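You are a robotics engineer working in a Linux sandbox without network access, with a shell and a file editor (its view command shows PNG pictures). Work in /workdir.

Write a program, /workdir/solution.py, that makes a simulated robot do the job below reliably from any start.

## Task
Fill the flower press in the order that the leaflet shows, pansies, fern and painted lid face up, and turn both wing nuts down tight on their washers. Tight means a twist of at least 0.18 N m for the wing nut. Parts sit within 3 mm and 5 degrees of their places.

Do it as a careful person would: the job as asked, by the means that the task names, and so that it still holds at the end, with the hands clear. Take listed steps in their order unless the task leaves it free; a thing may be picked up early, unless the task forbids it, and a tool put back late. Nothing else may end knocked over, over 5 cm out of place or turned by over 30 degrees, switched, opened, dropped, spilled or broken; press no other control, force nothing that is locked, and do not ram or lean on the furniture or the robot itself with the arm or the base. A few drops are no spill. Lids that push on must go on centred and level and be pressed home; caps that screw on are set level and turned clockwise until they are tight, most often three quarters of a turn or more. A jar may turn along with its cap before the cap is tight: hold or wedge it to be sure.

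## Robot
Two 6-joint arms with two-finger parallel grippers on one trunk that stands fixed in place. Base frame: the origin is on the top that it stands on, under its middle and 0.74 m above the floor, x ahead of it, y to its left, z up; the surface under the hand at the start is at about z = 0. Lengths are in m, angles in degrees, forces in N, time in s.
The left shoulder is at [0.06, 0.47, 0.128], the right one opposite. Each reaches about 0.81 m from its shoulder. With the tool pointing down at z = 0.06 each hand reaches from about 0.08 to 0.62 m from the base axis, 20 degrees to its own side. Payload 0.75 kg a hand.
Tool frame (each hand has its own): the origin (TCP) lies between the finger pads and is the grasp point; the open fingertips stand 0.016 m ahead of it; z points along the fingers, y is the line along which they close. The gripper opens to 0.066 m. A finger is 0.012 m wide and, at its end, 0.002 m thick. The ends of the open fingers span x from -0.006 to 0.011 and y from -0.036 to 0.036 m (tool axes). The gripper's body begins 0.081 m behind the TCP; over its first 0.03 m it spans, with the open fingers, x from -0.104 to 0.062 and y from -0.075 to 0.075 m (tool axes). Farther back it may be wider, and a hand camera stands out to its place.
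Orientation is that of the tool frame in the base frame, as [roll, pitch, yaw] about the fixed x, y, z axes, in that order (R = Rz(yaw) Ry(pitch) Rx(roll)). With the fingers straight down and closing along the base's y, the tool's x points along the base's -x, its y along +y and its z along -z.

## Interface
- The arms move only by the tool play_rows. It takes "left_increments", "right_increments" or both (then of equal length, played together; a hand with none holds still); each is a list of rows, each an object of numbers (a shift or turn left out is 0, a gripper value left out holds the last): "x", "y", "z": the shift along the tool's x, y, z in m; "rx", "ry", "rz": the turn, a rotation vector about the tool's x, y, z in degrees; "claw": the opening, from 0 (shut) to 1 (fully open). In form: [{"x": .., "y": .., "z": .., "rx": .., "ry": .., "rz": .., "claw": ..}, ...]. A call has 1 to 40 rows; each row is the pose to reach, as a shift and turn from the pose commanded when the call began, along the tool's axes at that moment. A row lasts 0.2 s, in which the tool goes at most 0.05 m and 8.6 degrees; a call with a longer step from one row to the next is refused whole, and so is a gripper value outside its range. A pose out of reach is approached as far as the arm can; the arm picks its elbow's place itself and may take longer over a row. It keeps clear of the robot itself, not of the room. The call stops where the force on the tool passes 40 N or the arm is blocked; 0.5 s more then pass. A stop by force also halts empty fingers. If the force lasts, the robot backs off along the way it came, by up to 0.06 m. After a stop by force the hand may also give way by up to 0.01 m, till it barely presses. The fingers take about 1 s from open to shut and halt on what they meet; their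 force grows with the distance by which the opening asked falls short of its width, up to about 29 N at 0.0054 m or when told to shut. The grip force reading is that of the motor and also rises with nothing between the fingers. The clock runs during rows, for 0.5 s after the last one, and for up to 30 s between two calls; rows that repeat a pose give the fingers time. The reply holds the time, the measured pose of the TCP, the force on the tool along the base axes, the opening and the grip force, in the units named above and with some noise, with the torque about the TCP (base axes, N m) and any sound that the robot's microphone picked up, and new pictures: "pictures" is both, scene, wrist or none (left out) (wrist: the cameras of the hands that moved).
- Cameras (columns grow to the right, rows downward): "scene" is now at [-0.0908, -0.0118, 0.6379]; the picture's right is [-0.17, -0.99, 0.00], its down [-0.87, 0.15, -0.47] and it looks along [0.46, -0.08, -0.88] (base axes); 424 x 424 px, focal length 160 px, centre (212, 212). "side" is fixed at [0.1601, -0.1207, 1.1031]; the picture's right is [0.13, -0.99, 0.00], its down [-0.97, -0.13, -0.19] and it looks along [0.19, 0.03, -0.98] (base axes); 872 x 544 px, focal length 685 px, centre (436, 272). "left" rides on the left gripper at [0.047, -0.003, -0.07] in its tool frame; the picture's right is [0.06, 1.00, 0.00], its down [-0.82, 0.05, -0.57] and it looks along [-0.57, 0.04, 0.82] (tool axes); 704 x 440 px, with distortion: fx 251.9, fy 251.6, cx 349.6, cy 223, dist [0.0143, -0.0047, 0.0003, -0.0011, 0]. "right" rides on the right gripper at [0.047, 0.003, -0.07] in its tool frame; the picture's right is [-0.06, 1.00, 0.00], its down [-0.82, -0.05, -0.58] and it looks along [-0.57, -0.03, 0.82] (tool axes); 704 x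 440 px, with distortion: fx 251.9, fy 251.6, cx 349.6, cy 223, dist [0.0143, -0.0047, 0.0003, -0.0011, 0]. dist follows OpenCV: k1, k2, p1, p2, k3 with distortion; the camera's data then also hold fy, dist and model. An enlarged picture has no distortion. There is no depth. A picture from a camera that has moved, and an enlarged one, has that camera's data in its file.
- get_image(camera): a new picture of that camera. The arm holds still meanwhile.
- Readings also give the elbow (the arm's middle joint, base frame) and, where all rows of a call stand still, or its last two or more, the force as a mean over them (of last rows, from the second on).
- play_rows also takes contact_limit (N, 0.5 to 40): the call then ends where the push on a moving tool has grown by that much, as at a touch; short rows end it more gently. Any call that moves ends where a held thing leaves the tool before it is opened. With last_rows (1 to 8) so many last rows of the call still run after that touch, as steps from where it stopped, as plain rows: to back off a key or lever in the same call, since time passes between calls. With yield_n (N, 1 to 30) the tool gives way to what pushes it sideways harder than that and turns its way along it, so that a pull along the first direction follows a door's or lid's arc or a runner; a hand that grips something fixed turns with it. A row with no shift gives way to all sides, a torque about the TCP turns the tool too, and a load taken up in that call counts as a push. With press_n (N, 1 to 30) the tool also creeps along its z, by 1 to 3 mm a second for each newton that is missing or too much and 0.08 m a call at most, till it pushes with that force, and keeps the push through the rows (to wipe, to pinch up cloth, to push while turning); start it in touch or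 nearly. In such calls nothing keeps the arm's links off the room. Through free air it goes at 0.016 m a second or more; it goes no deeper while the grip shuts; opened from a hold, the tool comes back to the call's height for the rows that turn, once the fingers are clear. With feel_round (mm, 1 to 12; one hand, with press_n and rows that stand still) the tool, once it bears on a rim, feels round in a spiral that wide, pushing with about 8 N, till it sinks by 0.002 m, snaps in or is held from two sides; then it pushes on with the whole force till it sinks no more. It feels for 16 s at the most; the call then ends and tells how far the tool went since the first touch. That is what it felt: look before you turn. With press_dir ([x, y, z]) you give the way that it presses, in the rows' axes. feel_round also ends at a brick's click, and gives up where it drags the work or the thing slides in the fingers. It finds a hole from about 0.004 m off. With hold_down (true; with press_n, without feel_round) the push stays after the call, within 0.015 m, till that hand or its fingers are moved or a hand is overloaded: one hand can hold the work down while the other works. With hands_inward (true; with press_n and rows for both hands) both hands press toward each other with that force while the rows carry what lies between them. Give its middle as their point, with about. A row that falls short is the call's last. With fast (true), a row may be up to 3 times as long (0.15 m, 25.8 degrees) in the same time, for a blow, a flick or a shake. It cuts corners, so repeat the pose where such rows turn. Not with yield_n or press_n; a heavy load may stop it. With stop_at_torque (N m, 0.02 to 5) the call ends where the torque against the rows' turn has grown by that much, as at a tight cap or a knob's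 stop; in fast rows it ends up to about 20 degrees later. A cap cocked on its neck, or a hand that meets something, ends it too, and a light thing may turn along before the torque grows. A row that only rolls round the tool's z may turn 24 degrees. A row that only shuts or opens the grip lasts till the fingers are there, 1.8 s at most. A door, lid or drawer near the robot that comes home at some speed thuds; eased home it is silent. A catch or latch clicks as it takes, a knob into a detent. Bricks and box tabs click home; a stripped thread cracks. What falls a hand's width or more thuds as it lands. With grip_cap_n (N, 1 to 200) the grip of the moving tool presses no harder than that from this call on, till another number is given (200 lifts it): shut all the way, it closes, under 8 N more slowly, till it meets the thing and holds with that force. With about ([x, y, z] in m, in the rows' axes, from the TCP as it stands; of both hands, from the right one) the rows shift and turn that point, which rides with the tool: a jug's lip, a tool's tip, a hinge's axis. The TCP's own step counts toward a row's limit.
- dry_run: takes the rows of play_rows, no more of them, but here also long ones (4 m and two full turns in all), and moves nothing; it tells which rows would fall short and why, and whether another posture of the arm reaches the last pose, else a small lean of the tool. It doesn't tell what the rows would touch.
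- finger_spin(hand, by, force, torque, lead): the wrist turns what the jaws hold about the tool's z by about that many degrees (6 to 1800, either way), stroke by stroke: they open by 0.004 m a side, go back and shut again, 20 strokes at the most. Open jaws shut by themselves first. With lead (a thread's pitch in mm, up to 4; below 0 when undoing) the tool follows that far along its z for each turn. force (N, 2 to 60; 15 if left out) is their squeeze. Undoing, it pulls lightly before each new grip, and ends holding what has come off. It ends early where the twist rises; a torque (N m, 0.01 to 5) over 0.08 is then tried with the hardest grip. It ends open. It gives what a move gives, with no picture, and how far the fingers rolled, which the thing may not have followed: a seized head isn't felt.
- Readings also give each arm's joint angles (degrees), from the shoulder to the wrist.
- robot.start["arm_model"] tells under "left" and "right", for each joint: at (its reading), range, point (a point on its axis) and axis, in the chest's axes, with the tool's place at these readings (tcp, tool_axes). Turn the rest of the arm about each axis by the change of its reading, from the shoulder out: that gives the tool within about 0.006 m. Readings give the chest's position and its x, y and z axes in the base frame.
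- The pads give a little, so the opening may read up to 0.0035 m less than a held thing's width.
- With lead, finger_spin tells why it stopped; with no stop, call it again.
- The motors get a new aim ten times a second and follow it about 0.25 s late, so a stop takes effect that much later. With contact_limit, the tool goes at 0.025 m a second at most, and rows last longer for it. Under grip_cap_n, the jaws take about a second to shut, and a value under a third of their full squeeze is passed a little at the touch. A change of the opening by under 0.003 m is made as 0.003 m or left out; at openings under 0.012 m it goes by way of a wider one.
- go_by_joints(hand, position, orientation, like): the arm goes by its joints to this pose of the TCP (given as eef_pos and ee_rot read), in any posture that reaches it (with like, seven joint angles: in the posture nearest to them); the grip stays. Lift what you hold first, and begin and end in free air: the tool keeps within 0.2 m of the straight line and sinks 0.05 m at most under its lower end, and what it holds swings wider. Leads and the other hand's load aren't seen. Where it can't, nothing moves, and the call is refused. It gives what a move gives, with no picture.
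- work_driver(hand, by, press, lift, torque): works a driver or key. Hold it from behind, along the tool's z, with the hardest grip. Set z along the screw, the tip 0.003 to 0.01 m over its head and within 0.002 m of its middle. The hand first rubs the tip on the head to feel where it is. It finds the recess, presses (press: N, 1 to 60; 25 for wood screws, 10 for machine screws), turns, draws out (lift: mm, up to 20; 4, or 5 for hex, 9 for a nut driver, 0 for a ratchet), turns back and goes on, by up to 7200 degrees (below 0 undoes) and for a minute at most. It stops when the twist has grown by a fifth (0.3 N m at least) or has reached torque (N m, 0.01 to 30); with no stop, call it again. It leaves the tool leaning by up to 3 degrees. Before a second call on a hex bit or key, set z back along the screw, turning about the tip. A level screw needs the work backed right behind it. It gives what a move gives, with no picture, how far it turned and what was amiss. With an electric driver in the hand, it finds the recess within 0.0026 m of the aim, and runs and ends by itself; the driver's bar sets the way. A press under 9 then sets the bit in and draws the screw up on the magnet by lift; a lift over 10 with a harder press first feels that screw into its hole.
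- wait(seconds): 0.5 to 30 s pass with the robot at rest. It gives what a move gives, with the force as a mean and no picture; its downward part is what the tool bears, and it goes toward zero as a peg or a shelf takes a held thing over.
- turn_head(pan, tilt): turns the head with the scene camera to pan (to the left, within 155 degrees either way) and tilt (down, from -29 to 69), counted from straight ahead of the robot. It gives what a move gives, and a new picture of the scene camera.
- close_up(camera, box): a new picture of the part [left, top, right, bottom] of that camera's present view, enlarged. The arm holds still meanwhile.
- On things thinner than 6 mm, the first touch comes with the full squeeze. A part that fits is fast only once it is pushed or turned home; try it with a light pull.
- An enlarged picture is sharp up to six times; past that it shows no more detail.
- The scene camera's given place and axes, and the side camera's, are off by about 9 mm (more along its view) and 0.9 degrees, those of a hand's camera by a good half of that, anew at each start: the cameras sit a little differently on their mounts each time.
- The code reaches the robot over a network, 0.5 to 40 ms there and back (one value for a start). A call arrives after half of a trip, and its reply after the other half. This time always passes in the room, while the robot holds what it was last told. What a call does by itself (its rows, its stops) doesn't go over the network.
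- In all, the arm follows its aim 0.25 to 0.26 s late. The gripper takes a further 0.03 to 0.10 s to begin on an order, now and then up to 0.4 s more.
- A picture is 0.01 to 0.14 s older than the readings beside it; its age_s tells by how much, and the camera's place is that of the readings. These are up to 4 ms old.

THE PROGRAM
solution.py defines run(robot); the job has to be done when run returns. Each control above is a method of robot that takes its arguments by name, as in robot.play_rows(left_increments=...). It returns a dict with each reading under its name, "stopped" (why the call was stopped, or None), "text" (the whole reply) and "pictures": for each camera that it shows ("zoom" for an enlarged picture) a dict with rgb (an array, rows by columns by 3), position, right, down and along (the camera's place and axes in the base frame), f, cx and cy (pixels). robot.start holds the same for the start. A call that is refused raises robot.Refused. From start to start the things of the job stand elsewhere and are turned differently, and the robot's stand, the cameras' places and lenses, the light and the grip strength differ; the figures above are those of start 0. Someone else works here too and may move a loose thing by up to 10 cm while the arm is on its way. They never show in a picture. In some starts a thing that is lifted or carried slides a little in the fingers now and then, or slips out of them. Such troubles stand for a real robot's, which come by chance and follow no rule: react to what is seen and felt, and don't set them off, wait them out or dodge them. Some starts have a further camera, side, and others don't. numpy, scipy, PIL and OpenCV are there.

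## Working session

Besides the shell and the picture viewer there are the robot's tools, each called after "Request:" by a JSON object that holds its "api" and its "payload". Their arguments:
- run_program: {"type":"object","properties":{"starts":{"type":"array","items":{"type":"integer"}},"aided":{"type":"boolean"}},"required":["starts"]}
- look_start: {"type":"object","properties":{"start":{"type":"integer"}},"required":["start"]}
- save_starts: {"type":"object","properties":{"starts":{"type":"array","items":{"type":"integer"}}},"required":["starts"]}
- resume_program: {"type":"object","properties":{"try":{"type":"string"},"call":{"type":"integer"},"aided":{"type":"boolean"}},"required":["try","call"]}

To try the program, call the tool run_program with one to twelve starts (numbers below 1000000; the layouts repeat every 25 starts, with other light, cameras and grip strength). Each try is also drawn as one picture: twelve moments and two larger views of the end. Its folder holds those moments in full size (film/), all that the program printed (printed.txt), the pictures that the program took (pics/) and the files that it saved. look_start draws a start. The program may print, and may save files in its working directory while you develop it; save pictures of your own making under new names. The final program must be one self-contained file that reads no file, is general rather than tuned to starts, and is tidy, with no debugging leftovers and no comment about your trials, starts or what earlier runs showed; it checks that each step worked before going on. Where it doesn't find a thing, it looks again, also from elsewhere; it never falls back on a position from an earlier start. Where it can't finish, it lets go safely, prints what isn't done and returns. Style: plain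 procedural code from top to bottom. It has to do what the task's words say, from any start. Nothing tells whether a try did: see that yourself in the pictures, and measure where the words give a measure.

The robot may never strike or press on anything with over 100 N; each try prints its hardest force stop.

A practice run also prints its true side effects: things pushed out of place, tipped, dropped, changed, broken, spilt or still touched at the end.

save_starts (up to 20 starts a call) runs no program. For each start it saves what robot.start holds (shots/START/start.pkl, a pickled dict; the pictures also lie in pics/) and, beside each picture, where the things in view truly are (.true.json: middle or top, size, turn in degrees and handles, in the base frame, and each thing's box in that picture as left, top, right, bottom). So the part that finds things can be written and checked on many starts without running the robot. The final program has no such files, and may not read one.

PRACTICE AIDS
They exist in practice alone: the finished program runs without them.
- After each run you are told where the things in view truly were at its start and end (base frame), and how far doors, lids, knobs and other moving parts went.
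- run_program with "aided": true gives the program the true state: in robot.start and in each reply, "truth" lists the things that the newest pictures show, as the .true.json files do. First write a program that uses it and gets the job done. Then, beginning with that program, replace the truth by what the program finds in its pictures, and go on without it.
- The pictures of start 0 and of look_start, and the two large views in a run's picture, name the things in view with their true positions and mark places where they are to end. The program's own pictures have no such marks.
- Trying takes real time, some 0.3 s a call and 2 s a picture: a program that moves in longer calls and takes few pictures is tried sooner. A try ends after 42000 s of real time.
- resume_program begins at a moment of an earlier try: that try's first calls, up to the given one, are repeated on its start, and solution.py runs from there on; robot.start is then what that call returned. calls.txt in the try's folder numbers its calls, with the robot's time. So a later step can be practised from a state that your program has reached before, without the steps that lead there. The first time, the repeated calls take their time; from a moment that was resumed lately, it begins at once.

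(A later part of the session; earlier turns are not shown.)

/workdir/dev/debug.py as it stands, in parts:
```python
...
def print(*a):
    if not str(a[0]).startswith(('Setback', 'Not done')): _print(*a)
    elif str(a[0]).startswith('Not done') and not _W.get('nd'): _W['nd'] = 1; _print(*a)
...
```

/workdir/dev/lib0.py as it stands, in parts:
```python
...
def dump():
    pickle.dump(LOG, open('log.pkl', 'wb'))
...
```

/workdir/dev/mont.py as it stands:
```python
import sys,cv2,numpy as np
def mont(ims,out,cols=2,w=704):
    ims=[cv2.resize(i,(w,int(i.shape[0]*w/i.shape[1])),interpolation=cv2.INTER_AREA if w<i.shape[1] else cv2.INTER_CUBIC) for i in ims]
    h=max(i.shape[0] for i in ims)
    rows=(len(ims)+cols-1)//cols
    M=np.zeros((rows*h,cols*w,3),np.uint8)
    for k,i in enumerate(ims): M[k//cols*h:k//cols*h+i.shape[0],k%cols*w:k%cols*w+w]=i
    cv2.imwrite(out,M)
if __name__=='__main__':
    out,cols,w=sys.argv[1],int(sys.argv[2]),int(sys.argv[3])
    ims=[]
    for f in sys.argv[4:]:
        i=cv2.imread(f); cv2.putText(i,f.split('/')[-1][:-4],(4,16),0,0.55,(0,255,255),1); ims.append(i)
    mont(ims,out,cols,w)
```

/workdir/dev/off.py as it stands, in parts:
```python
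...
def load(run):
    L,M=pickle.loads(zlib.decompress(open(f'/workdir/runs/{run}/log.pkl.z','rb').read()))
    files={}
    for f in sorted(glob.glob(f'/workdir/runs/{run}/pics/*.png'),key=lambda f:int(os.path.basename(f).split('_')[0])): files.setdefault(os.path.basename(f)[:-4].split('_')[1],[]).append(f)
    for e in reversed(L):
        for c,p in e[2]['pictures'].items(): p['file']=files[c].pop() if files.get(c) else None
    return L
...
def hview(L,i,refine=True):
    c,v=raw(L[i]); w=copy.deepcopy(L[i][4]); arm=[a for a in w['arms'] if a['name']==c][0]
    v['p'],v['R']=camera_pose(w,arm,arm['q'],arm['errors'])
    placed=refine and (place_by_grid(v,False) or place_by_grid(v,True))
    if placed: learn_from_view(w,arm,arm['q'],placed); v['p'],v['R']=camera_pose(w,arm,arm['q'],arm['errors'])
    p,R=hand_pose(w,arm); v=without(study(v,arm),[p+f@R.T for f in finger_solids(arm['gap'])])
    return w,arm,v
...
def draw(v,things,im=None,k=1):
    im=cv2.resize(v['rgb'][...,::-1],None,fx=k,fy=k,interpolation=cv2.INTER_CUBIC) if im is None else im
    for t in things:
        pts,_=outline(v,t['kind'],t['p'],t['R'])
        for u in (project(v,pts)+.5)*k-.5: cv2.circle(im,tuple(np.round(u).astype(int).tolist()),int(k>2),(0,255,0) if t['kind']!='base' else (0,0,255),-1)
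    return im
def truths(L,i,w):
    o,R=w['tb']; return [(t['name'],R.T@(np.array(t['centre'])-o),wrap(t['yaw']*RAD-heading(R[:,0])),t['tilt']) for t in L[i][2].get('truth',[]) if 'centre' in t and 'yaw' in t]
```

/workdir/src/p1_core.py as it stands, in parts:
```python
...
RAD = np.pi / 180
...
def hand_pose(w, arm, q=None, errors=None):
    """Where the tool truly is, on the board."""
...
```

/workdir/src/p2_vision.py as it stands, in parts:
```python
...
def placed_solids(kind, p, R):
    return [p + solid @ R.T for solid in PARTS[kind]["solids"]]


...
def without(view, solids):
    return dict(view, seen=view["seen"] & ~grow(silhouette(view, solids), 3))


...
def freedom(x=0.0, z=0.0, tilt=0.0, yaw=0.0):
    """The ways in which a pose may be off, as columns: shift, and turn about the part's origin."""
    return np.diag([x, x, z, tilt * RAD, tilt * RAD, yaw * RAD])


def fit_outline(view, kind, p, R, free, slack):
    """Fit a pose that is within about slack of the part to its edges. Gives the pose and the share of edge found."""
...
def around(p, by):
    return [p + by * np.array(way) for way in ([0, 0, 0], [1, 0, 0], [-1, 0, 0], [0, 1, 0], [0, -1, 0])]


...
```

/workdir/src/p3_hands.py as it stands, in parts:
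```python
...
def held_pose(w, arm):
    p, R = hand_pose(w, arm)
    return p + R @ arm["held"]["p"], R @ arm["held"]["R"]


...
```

```bash
cd /workdir; ls runs | tr '\n' ' '; echo; grep -H "left the tool" runs/0[12]*/dbg.txt | grep STOPPED | cut -c1-150; grep -H "hold .* moved" runs/02[3-8]*/dbg.txt | awk '{for(i=1;i<=NF;i++) if($i=="moved" && $(i+1)>4) print}' | cut -c1-190
```

```text
004_start0 005_start0 005_start1 005_start10 005_start13 006_start2 006_start3 006_start4 006_start5 006_start6 006_start7 007_start0 008_start0 008_start3 009_start0 010_start0 011_start0 012_start0 013_start1 013_start15 013_start4 013_start9 014_start0 014_start4 015_start4 016_start4 017_start4 018_start4 019_start4 020_start4 021_start4 022_start4 023_start4 024_start4 025_start4 026_start4 027_start0 027_start4 027_start9 028_start0 028_start1 028_start2 028_start3 028_start5 028_start9 
runs/027_start0/dbg.txt:[78] STOPPED ['play', 'drive', 'step_joints', 'rise', 'lift_clear'] stopped in row 5 (right hand): the held thing left the too
runs/027_start0/dbg.txt:[165] STOPPED ['play', 'drive', 'step_joints', 'rise', 'shift_part'] stopped in row 4 (left hand): the held thing left the too
runs/027_start9/dbg.txt:[50] STOPPED ['play', 'set_fingers', 'take', 'shift_part', 'ready_a_nut'] stopped in row 1 (right hand): the held thing left t
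runs/027_start9/dbg.txt:[80] STOPPED ['play', 'drive', 'step_joints', 'move', 'lower'] stopped in row 6 (right hand): the held thing left the tool; th
runs/027_start9/dbg.txt:[105] STOPPED ['play', 'drive', 'step_joints', 'rise', 'shift_part'] stopped in row 4 (right hand): the held thing left the to
runs/027_start9/dbg.txt:[133] STOPPED ['play', 'drive', 'step_joints', 'rise', 'shift_part'] stopped in row 4 (right hand): the held thing left the to
runs/028_start1/dbg.txt:[46] STOPPED ['play', 'set_fingers', 'take', 'shift_part', 'ready_a_nut'] stopped in row 2 (right hand): the held thing left t
runs/028_start1/dbg.txt:[94] STOPPED ['play', 'drive', 'step_joints', 'move', 'lower'] stopped in row 5 (right hand): the held thing left the tool; th
runs/028_start1/dbg.txt:[140] STOPPED ['play', 'drive', 'step_joints', 'move', 'travel'] stopped in row 5 (left hand): the held thing left the tool; t
runs/028_start1/dbg.txt:[220] STOPPED ['play', 'drive', 'step_joints', 'move', 'lower'] stopped in row 4 (left hand): the held thing left the tool; th
runs/028_start2/dbg.txt:[56] STOPPED ['play', 'drive', 'step_joints', 'move', 'lower'] stopped in row 5 (left hand): the held thing left the tool; the
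runs/028_start2/dbg.txt:[100] STOPPED ['play', 'drive', 'step_joints', 'rise', 'shift_part'] stopped in row 4 (right hand): the held thing left the to
runs/028_start3/dbg.txt:[103] STOPPED ['play', 'drive', 'step_joints', 'rise', 'shift_part'] stopped in row 4 (left hand): the held thing left the too
runs/028_start3/dbg.txt:[157] STOPPED ['play', 'drive', 'step_joints', 'rise', 'shift_part'] stopped in row 4 (left hand): the held thing left the too
runs/028_start3/dbg.txt:[445] STOPPED ['play', 'drive', 'step_joints', 'move', 'lower'] stopped in row 8 (left hand): the held thing left the tool; th
runs/028_start9/dbg.txt:[56] STOPPED ['play', 'drive', 'step_joints', 'move', 'lower'] stopped in row 7 (right hand): the held thing left the tool; th
runs/028_start9/dbg.txt:[299] STOPPED ['play', 'drive', 'step_joints', 'rise', 'lift_clear'] stopped in row 7 (left hand): the held thing left the too
runs/027_start4/dbg.txt:[864] hold 0.57 moved 5.0 [-4.9 -0.  22.9] z [ 0.9 -0. ] at [-141.2   37.4   76.8] tilt [-0.6 -0.7] | [-142.8   33.2   94. ] y-1 t9
runs/027_start4/dbg.txt:[869] hold 0.45 moved 7.2 [-10.4   0.4  26.1] z [11.2  0. ] at [-145.4   68.7   90.7] tilt [  0.1 -10.3] | [-146.5   59.2  111. ] y1 t11
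runs/027_start9/dbg.txt:[347] hold 0.94 moved 9.4 [-33.9  -0.2  15.4] z [-4.8  0.2] at [-98.7  46.   90.7] tilt [ 0.3 -3.7] | [-98.5  45.5  93. ] y90 t4
runs/027_start9/dbg.txt:[390] hold 0.99 moved 5.4 [-31.8  -0.4  15.4] z [-2.3 -0. ] at [-97.9   7.   92.2] tilt [-0.   2.4] | [-98.1   6.5  95. ] y-91 t3
runs/027_start9/dbg.txt:[517] hold 0.96 moved 28.3 [-31.1   0.   21.3] z [-11.2   0.4] at [-144.4   24.2   70.9] tilt [ -0.  -11.5] | [-144.8   24.1   72. ] y88 t12
runs/028_start0/dbg.txt:[408] hold 0.98 moved 6.1 [-32.3   0.3  15.9] z [-2.8 -0.4] at [-96.4 154.7  92.4] tilt [-0.5 -2.7] | [-96.8 155.1  95. ] y90 t3
runs/028_start1/dbg.txt:[277] hold 1.00 moved 4.1 [-31.2  -0.3  10.6] z [0.6 0.1] at [-100.6   90.6   95. ] tilt [0.2 0.6] | [-101.   91.   97.] y90 t1
runs/028_start3/dbg.txt:[330] hold 0.97 moved 4.3 [-32.3  -0.   12.5] z [1.3 0.3] at [-98.3  77.9  95.5] tilt [-0.2 -0.6] | [-98.4  78.2  97. ] y-90 t1
runs/028_start3/dbg.txt:[439] hold 1.00 moved 5.5 [-31.5   0.3  14.3] z [-2.9 -0.5] at [-98.6 118.8  95. ] tilt [-0.5 -3. ] | [-99.3 119.2  97. ] y-89 t3
runs/028_start5/dbg.txt:[157] hold 0.99 moved 4.7 [-32.3  -0.6  10.9] z [0.8 0.1] at [-99.6 112.7  98.9] tilt [0.  0.8] | [-100.   112.3  101. ] y90 t1
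runs/028_start5/dbg.txt:[389] hold 0.98 moved 4.2 [-32.4   0.3  12.4] z [1.  0.4] at [-99.4  75.9  95.7] tilt [-0.3 -0.9] | [-99.5  76.3  98. ] y-89 t1
runs/028_start9/dbg.txt:[402] hold 0.97 moved 4.1 [-32.8   0.5  10.7] z [-0.3 -1.7] at [-148.3   23.3   87.3] tilt [-2.1  0.1] | [-148.8   23.2   89. ] y-89 t3
runs/028_start9/dbg.txt:[733] hold 0.92 moved 13.0 [-31.7   0.1  17.4] z [-5.3 -0. ] at [-100.2   46.5   88.3] tilt [ 0.1 -5.7] | [-100.5   46.6   90. ] y91 t6
```

```bash
cd /workdir; grep "SETBACK\|MARK\|SOUND" runs/028_start9/dbg.txt | cut -c1-130; awk -F'[][]' '$2>=395 && $2<=480' runs/028_start9/dbg.txt | cut -c1-200
```

```text
[56] SETBACK the right arm was stopped: stopped in row 7 (right hand): the held thing left the tool; the commanded pose is now the
[115] MARK next: put on layer 1 (card) t=232 cpu=27
[138] MARK next: put on layer 1 (card) t=281 cpu=40
[176] MARK next: put on layer 2 (pansies) t=343 cpu=48
[225] MARK next: put on layer 3 (felt) t=416 cpu=55
[281] MARK next: put on layer 4 (card) t=500 cpu=63
[299] SETBACK the left arm was stopped: stopped in row 7 (left hand): the held thing left the tool; the commanded pose is now the 
[312] SETBACK the card is not seen in its place on the press
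[373] MARK next: put on layer 5 (fern) t=651 cpu=96
[407] SETBACK the hand's camera does not show the press where it was
[466] MARK next: put on layer 6 (felt) t=806 cpu=114
[511] SETBACK the hand's camera does not show the press where it was
[544] SETBACK the hand's camera does not show the press where it was
[587] SETBACK the hand's camera does not show the press where it was
[622] SETBACK the hand's camera does not show the press where it was
[657] SETBACK the hand's camera does not show the press where it was
[699] SETBACK the hand's camera does not show the press where it was
[761] MARK next: put on layer 7 (card) t=1280 cpu=177
[802] MARK next: put on layer 8 (lid) t=1344 cpu=185
[838] MARK next: put on the left washer t=1402 cpu=195
[881] MARK next: put on the right washer t=1470 cpu=204
[918] MARK next: put on the left wing nut t=1529 cpu=212
[960] MARK next: tighten the left wing nut t=1615 cpu=228
[1065] MARK next: put on the right wing nut t=1819 cpu=236
[1088] SETBACK the hand's camera does not show the press where it was
[1121] SETBACK the hand's camera does not show the press where it was
[396] first 0.98
[396] hold 0.98 moved 1.1 [-33.3   0.3  13.6] z [ 0.1 -0.2] at [-99.6  46.6  93.1] tilt [ 0.1 -0.4] | [-99.5  46.6  94. ] y-90 t1
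[396] body 0.90 [-148.    22.9   13. ] 90.3 | [-146.8   26.2   50. ] y-90 t0
[396] studs 0.53 [-148.4   23.4   13. ] 91.0
[399] over l p[-149.    56.8  105.4] yaw-89.4 z[0.1 0.2] gap53.4 gf11.8 F[-1.1  2.7 -0.4] T[-0.24, -0.03, 0.01] [-148.3   23.6   91.8] 90.9
[400] slid l p[-149.2   56.    98.4] yaw-89.5 z[ 0.4 -0.4] gap53.4 gf11.8 F[-0.6  0.4  9.7] T[0.11, -0.04, 0.03] [-148.5   22.7   85. ] 90.8
[402] first 0.97
[402] hold 0.97 moved 4.1 [-32.8   0.5  10.7] z [-0.3 -1.7] at [-148.3   23.3   87.3] tilt [-2.1  0.1] | [-148.8   23.2   89. ] y-89 t3
[407] first 1.00
[407] hold 1.00 moved 1.2 [-32.8   0.4  10.4] z [ 0.1 -2.2] at [-103.5   45.5   91.7] tilt [-0.4  0.2] | [-103.5   45.6   93. ] y-89 t1
[407] body 0.88 [-147.8   23.2   13. ] 90.2 | [-146.8   25.2   50. ] y-90 t0
[407] studs 0.49 [-148.1   23.7   13. ] 90.7
[407] SETBACK the hand's camera does not show the press where it was
[415] down l p[ 52.3 239.9  38.6] yaw179.9 z[-0.5  2.4] gap53.4 gf12.3 F[ 0.7 -0.8  4. ] T[0.18, 0.12, -0.02]
[426] press ['0.98'] [-141.6   25.8   13. ] 89.8 | [-146.8   25.2   50. ] y-90 t0
[426] located fern [('0.97', array([ 22. , 239.7]))]
[431] closer fern 0.98 [ 20.2 239.9  23. ] tilt 0 roll 0 | [ 20. 239.  23.] y-180 t0
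[436] closer fern 0.98 [ 19.9 239.8  23. ] tilt 0 roll 0 | [ 20. 239.  23.] y-180 t0
[442] gripped l p[ 51.2 239.6  34.9] yaw-179.6 z[ 0.2 -0.3] gap53.4 gf12.0 F[-1.5  0.4  5.2] T[-0.15, -0.04, 0.0]
[447] first 1.00
[447] hold 1.00 moved 0.6 [-31.2  -0.   14.4] z [-0.   0.1] at [-94.3  45.2  94.7] tilt [ 0.2 -0.2] | [-94.5  45.5  96. ] y-90 t0
[447] body 0.90 [-148.3   23.5   13. ] 90.3 | [-146.8   25.2   50. ] y-90 t0
[447] studs 0.55 [-147.8   24.6   13. ] 90.6
[455] over l p[-148.7   56.2  106.6] yaw-89.5 z[-0.4 -0.2] gap53.4 gf12.6 F[ 2.  -5.  -1.6] T[0.05, -0.05, 0.0] [-148.5   25.    92.2] 90.3
[456] slid l p[-148.8   55.9   94.2] yaw-89.5 z[-0.2 -0.6] gap53.4 gf11.9 F[ 1.  -2.1  3.7] T[0.22, 0.04, 0.05] [-148.6   24.6   80.1] 90.3
[458] first 0.86
[458] hold 0.86 moved 0.3 [-31.3   0.1  14.5] z [-0.1 -0. ] at [-148.3   24.7   79.2] tilt [0.2 0.4] | [-147.8   25.2   80. ] y-90 t0
[460] slid l p[-148.5   55.7   63.1] yaw-89.6 z[-0.1 -0.7] gap53.4 gf12.3 F[ 1.4 -2.4 10.3] T[0.38, 0.06, -0.02] [-148.2   24.2   49. ] 90.3
[465] seated fern 0.92 0.93 [2.2 0.3 1.1] [-0.1 -0. ] | [-145.8   25.1   48. ] y-90 t0
[466] MARK next: put on layer 6 (felt) t=806 cpu=114
[470] press ['0.99'] [-147.8   24.6   13. ] 90.6 | [-146.8   25.2   50. ] y-90 t0
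[470] located felt [('0.89', array([ 22.3, 409.9]))]
[474] closer felt 0.97 [ 20.3 408.   23. ] tilt 0 roll 0 | [ 20.2 408.   23. ] y-180 t0
[479] closer felt 0.96 [ 20.3 408.2  23. ] tilt 0 roll 0 | [ 20.2 408.   23. ] y-180 t0
```

```bash
cd /workdir; awk -F'[][]' '($2>=484 && $2<=545) || ($2>=1066 && $2<=1125) || ($2>=325 && $2<=372)' runs/028_start9/dbg.txt | grep "hold\|body\|studs\|over\|slid\|seated" | cut -c1-190; cat > dev/t29.py <<'EOF'
exec(open('dev/off.py').read())
run=sys.argv[1]; L=load(run); ims=[]
for i in map(int,sys.argv[2:]):
    w,arm,v=hview(L,i); press=w['press']
    if arm['held']: v=without(v,placed_solids(arm['held']['kind'],*held_pose(w,arm)))
    fits=[fit_outline(v,press['kind'],g,press['R'],freedom(x=0.004,yaw=3),0.004) for g in around(press['p'],0.005)]
    p,R,share=max(fits,key=lambda f:f[2]); p2,R2,s2=fit_outline(v,'studs',p,R,freedom(x=0.0015,yaw=1),0.002)
    print(i,share,p*1000,s2,p2*1000,[(n,p*1000,y/RAD,t) for n,p,y,t in truths(L,i,w) if 'base' in n])
    im=draw(v,[dict(kind=press['kind'],p=p,R=R),dict(kind='studs',p=p2,R=R2)],k=2); ims.append(im)
mont(ims,'pics/a1.png',2,900)
EOF
python3 dev/t29.py 028_start9 396 407 511 1088
```

```text
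[339] hold 0.99 moved 2.6 [-31.3   0.3  12.9] z [ 0.5 -0.1] at [-99.   47.1  92.3] tilt [0.1 0.4] | [-99.5  47.6  94. ] y90 t0
[339] body 0.85 [-147.4   22.5   13. ] 90.0 | [-146.8   26.2   50. ] y-90 t0
[339] studs 0.50 [-147.2   22.4   13. ] 90.0
[342] over l p[-147.2   53.7  105. ] yaw-90.4 z[0.1 0.8] gap53.4 gf12.9 F[-2.6  6.  -1. ] T[-0.24, -0.02, 0.02] [-147.1   22.5   91.7] -90.1
[343] slid l p[-147.2   52.8  100. ] yaw-90.4 z[0.5 0. ] gap53.4 gf12.6 F[-3.3  7.6  7.8] T[-0.26, -0.05, 0.03] [-147.    21.5   87. ] -90.1
[345] hold 0.97 moved 1.1 [-31.1   0.3  12.4] z [ 0.3 -0.2] at [-147.    21.8   87.2] tilt [-0.8  0.2] | [-146.9   22.2   89. ] y90 t1
[350] hold 0.99 moved 0.5 [-31.1   0.3  12.2] z [ 0.5 -0.1] at [-99.6  42.3  95.1] tilt [0.2 0.3] | [-99.6  42.6  97. ] y90 t0
[350] body 0.80 [-145.5   24.    13. ] 90.4 | [-146.8   26.2   50. ] y-90 t0
[350] studs 0.54 [-145.9   23.8   13. ] 89.7
[351] over l p[-145.6   55.1  103.5] yaw-90.7 z[-0.2  0.4] gap53.4 gf12.5 F[0.1 1.1 2.5] T[0.21, 0.14, 0.01] [-145.8   24.1   91.1] -90.4
[352] slid l p[-145.5   54.4   99. ] yaw-90.7 z[ 0.1 -0.2] gap53.4 gf12.1 F[ 1.7 -3.7 16.1] T[0.3, 0.1, 0.0] [-145.6   23.2   86.8] -90.4
[354] hold 0.99 moved 1.6 [-30.9   0.3  11.7] z [-0.   0.3] at [-145.4   23.3   87. ] tilt [0.2 0.2] | [-145.8   23.1   89. ] y89 t0
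[359] hold 0.98 moved 0.5 [-30.8   0.3  11.6] z [0.1 0.4] at [-99.1  43.5  95.8] tilt [-0.1  0. ] | [-99.6  43.6  98. ] y89 t0
[359] body 0.85 [-145.2   26.4   13. ] 90.4 | [-146.8   26.2   50. ] y-90 t0
[359] studs 0.78 [-146.1   26.2   13. ] 90.4
[362] over l p[-146.6   57.3  103.3] yaw-89.7 z[0.5 0.2] gap53.4 gf12.6 F[ 2.5 -8.4 -0.5] T[-0.02, 0.11, -0.04] [-146.    26.5   91.5] -89.4
[363] slid l p[-146.8   57.2   91.6] yaw-89.8 z[ 0.7 -0.2] gap53.4 gf12.4 F[ 1.4 -1.1  3.8] T[0.21, 0.12, -0.01] [-146.3   26.3   80.1] -89.5
[365] hold 0.88 moved 0.2 [-30.7   0.3  11.5] z [0.1 0.4] at [-146.3   26.6   79.7] tilt [-0.3  0.3] | [-146.8   26.2   82. ] y90 t1
[367] slid l p[-146.4   55.2   57.9] yaw-89.7 z[ 1.  -0.4] gap53.1 gf12.4 F[-0.8 -0.9 10.7] T[0.36, -0.23, 0.03] [-145.7   24.5   46.5] -89.4
[372] seated card 0.86 0.96 [-1.2 -1.2  0.3] [0.2 0. ] | [-147.8   25.2   44. ] y90 t0
[488] hold 0.97 moved 1.6 [-32.4   0.   14. ] z [ 0.9 -0. ] at [-99.5  44.8  92.8] tilt [0.1 0.2] | [-99.6  44.6  95. ] y90 t0
[488] body 0.88 [-146.2   22.1   13. ] 90.4 | [-146.8   25.2   50. ] y-90 t0
[488] studs 0.50 [-146.8   22.5   13. ] 90.0
[492] over l p[-146.8   54.4  106.1] yaw-90.0 z[-0.1  1.5] gap53.4 gf12.7 F[ 1.6 -1.3  1.7] T[-0.15, 0.01, -0.02] [-146.8   22.4   91.3] -90.1
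[493] slid l p[-146.9   55.9  101. ] yaw-90.1 z[0.1 1.3] gap53.4 gf12.4 F[ 1.1  0.  16. ] T[0.34, 0.15, -0.03] [-146.9   23.9   86.2] -90.1
[495] hold 0.96 moved 1.5 [-32.1   0.1  13.5] z [ 1.5 -0.1] at [-146.8   24.3   86.2] tilt [-0.3  0.2] | [-146.8   24.2   88. ] y90 t0
[500] hold 0.97 moved 0.3 [-32.4   0.   13.6] z [ 1.5 -0.1] at [-99.9  42.5  95.5] tilt [-0.1  0.1] | [-99.6  42.6  98. ] y90 t0
[500] body 0.87 [-145.9   23.2   13. ] 90.3 | [-146.8   25.2   50. ] y-90 t0
[500] studs 0.51 [-146.3   23.1   13. ] 89.8
[503] over l p[-146.    54.7  105.4] yaw-90.1 z[-0.2  1.6] gap53.4 gf12.5 F[  4.6 -11.9   0.4] T[-0.08, 0.04, 0.01] [-146.1   22.7   90.9] -90.1
[504] slid l p[-146.4   55.5  100.9] yaw-90.2 z[0.  1.3] gap53.4 gf13.0 F[ 0.7  2.2 14.4] T[0.35, 0.07, -0.07] [-146.5   23.5   86.5] -90.2
[506] hold 0.96 moved 0.3 [-32.1   0.1  13.6] z [ 1.4 -0.1] at [-146.3   23.7   86.2] tilt [-0.2  0.2] | [-145.8   23.1   88. ] y90 t0
[511] hold 0.98 moved 0.3 [-32.4   0.1  13.6] z [ 1.4 -0.1] at [-100.1   42.7   96. ] tilt [0.  0.2] | [-100.6   42.6   98. ] y90 t0
[511] body 0.89 [-145.6   22.9   13. ] 90.3 | [-146.8   25.2   50. ] y-90 t0
[511] studs 0.38 [-146.    23.1   13. ] 89.8
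[544] hold 0.96 moved 1.6 [-29.8  -0.3  14.1] z [ 0.6 -0.1] at [-100.2   43.9   94.1] tilt [-0.3  0.4] | [-100.6   43.6   96. ] y90 t0
[544] body 0.89 [-146.2   22.4   13. ] 90.4 | [-146.8   25.2   50. ] y-90 t0
[544] studs 0.48 [-146.5   22.6   13. ] 89.9
[1088] hold 0.79 moved 2.0 [ 0.1 -0.7 21.1] z [-0.1  0.1] at [-148.   -94.3   95.7] tilt [-0.1  0.1] | [-147.4  -94.8  107. ] y-180 t5
[1088] body 0.93 [-148.   27.   13.] 89.9 | [-146.8   26.2   50. ] y-90 t0
[1088] studs 0.30 [-148.1   26.7   13. ] 89.8
[1121] hold 0.91 moved 2.0 [-1.1 -0.2 19.6] z [ 0.1 -0.6] at [-146.1  -95.5   96.4] tilt [0.2 0.2] | [-146.4  -95.9  107. ] y-180 t2
[1121] body 0.95 [-147.9   27.1   13. ] 89.9 | [-146.8   26.2   50. ] y-90 t0
[1121] studs 0.30 [-148.    26.8   13. ] 89.8
396 0.90571725 [-148.    22.9   13. ] 0.5321101 [-148.4   23.4   13. ] [('flower press base', array([-146.8,   26.2,   50. ]), np.float64(-89.74125489228418), 0)]
407 0.87949985 [-147.8   23.2   13. ] 0.48672566 [-148.1   23.7   13. ] [('flower press base', array([-146.8,   25.2,   50. ]), np.float64(-89.74125489228418), 0)]
511 0.89285713 [-145.6   22.9   13. ] 0.38420582 [-146.    23.1   13. ] [('flower press base', array([-146.8,   25.2,   50. ]), np.float64(-89.74125489228418), 0)]
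1088 0.9148936 [-148.    27.1   13. ] 0.29553434 [-148.    26.6   13. ] [('flower press base', array([-146.8,   26.2,   50. ]), np.float64(-89.74125489228418), 0)]
```

View /workdir/pics/a1.png

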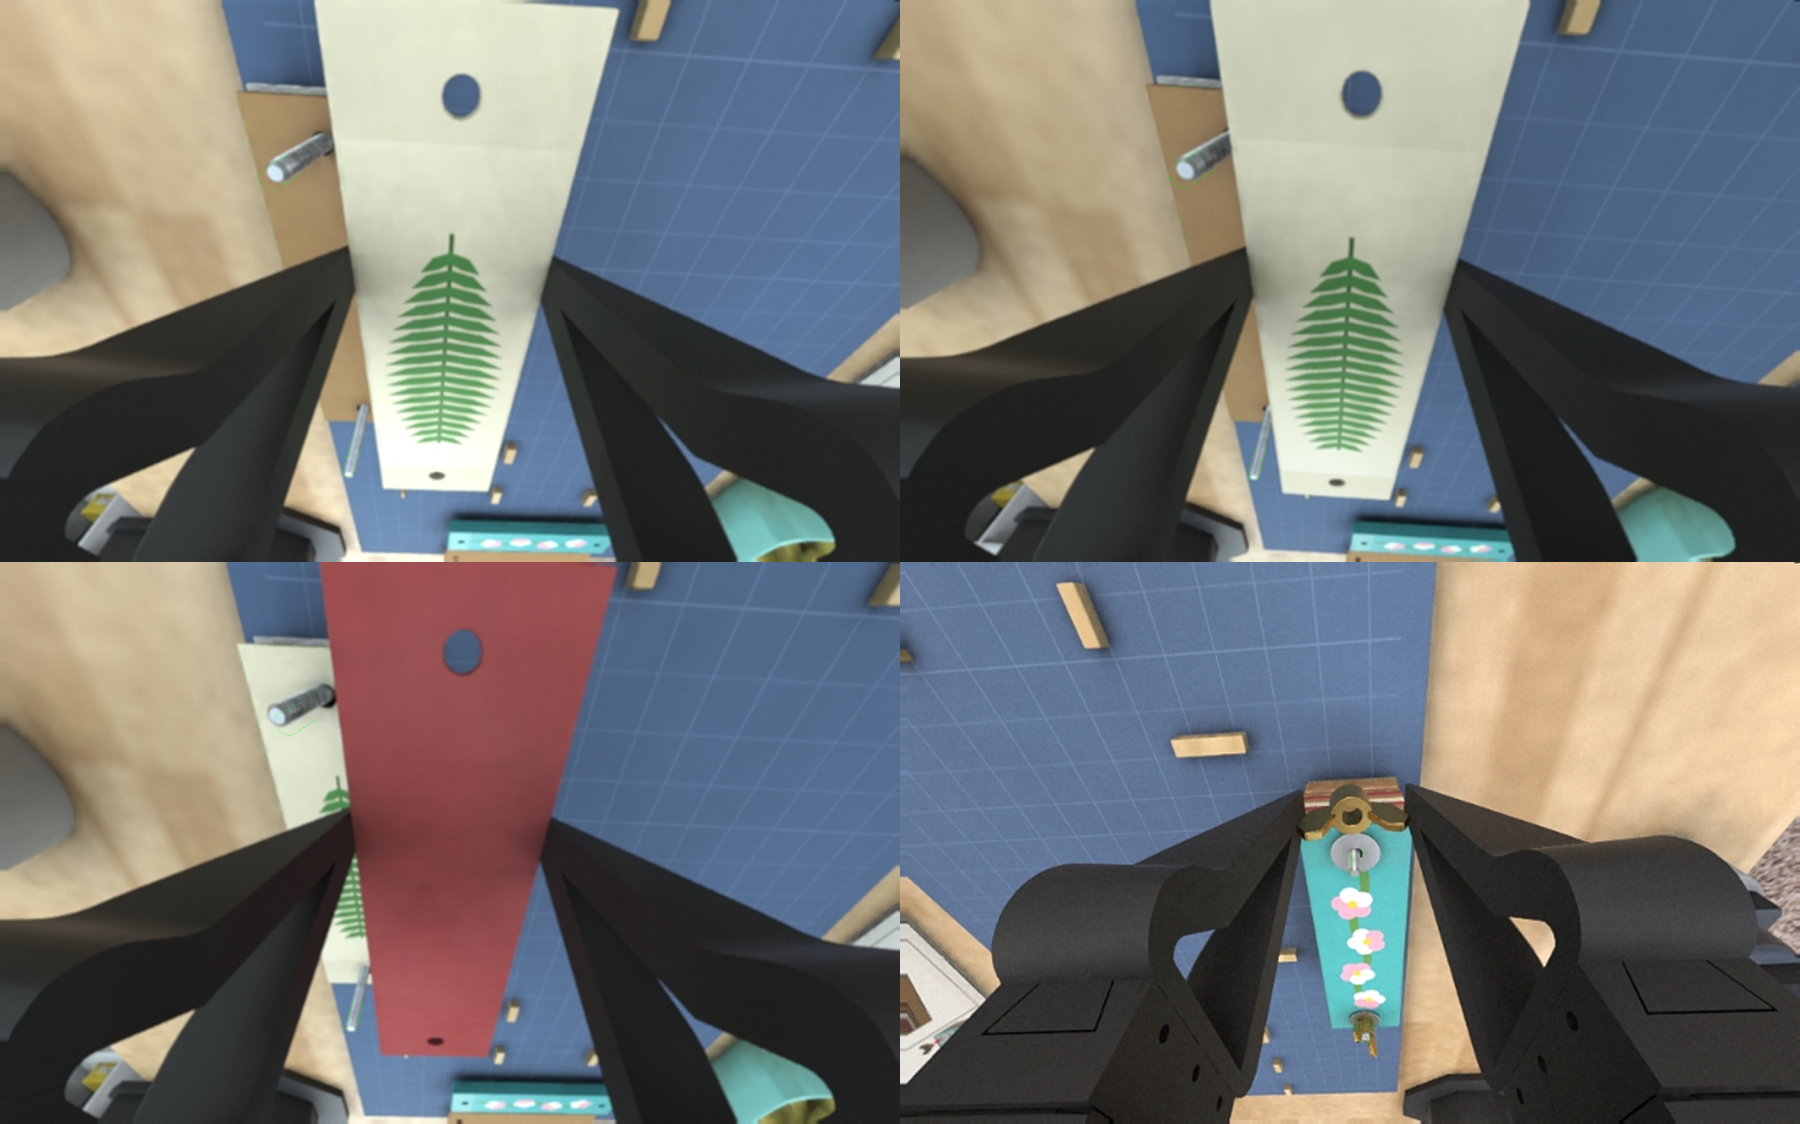

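```bash
cd /workdir; cat > dev/t30.py <<'EOF'
exec(open('dev/off.py').read())
D=[]
for run in ['027_start4','027_start9','028_start0','028_start1','028_start2','028_start3','028_start5','028_start9']:
    L=load(run)
    for i,e in enumerate(L):
        if e[0]=='get_image' and e[3][3]=='bring_over':
            w,arm,v=hview(L,i); press=w['press']
            place,axes,share=fit_outline(v,arm['held']['kind'],*held_pose(w,arm),np.kron(np.eye(2),hand_pose(w,arm)[1])*[0.004,0.001,0.003,RAD,6*RAD,RAD],0.004)
            v=without(v,placed_solids(arm['held']['kind'],place,axes))
            T=[(p,y) for n,p,y,t in truths(L,i,w) if 'base' in n]
            if not T: continue
            v['colours']={k:(c*255).astype(np.uint8) for k,c in v['colours'].items()}
            v={k:x for k,x in v.items() if k not in('smooth','light')}
            D.append(dict(run=run,i=i,v=zlib.compress(pickle.dumps(v),1),press=press,kind=arm['held']['kind'],side=arm['side'],truth=T[0],mat=arm['mat']))
    print(run,len(D),flush=True)
pickle.dump(D,open('pics/stations.pkl','wb'))
EOF
time python3 dev/t30.py; ls -la pics/stations.pkl; df -h /workdir | tail -1
```

```text
027_start4 18
027_start9 31
028_start0 44
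028_start1 57
028_start2 70
028_start3 76
028_start5 88
028_start9 118
-rw-r--r-- 1 agent agent 106168710 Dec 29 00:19 pics/stations.pkl
/dev/vda        252G  2.4G   79G   3% /
real	0m33.424s
user	0m32.178s
sys	0m1.996s
```

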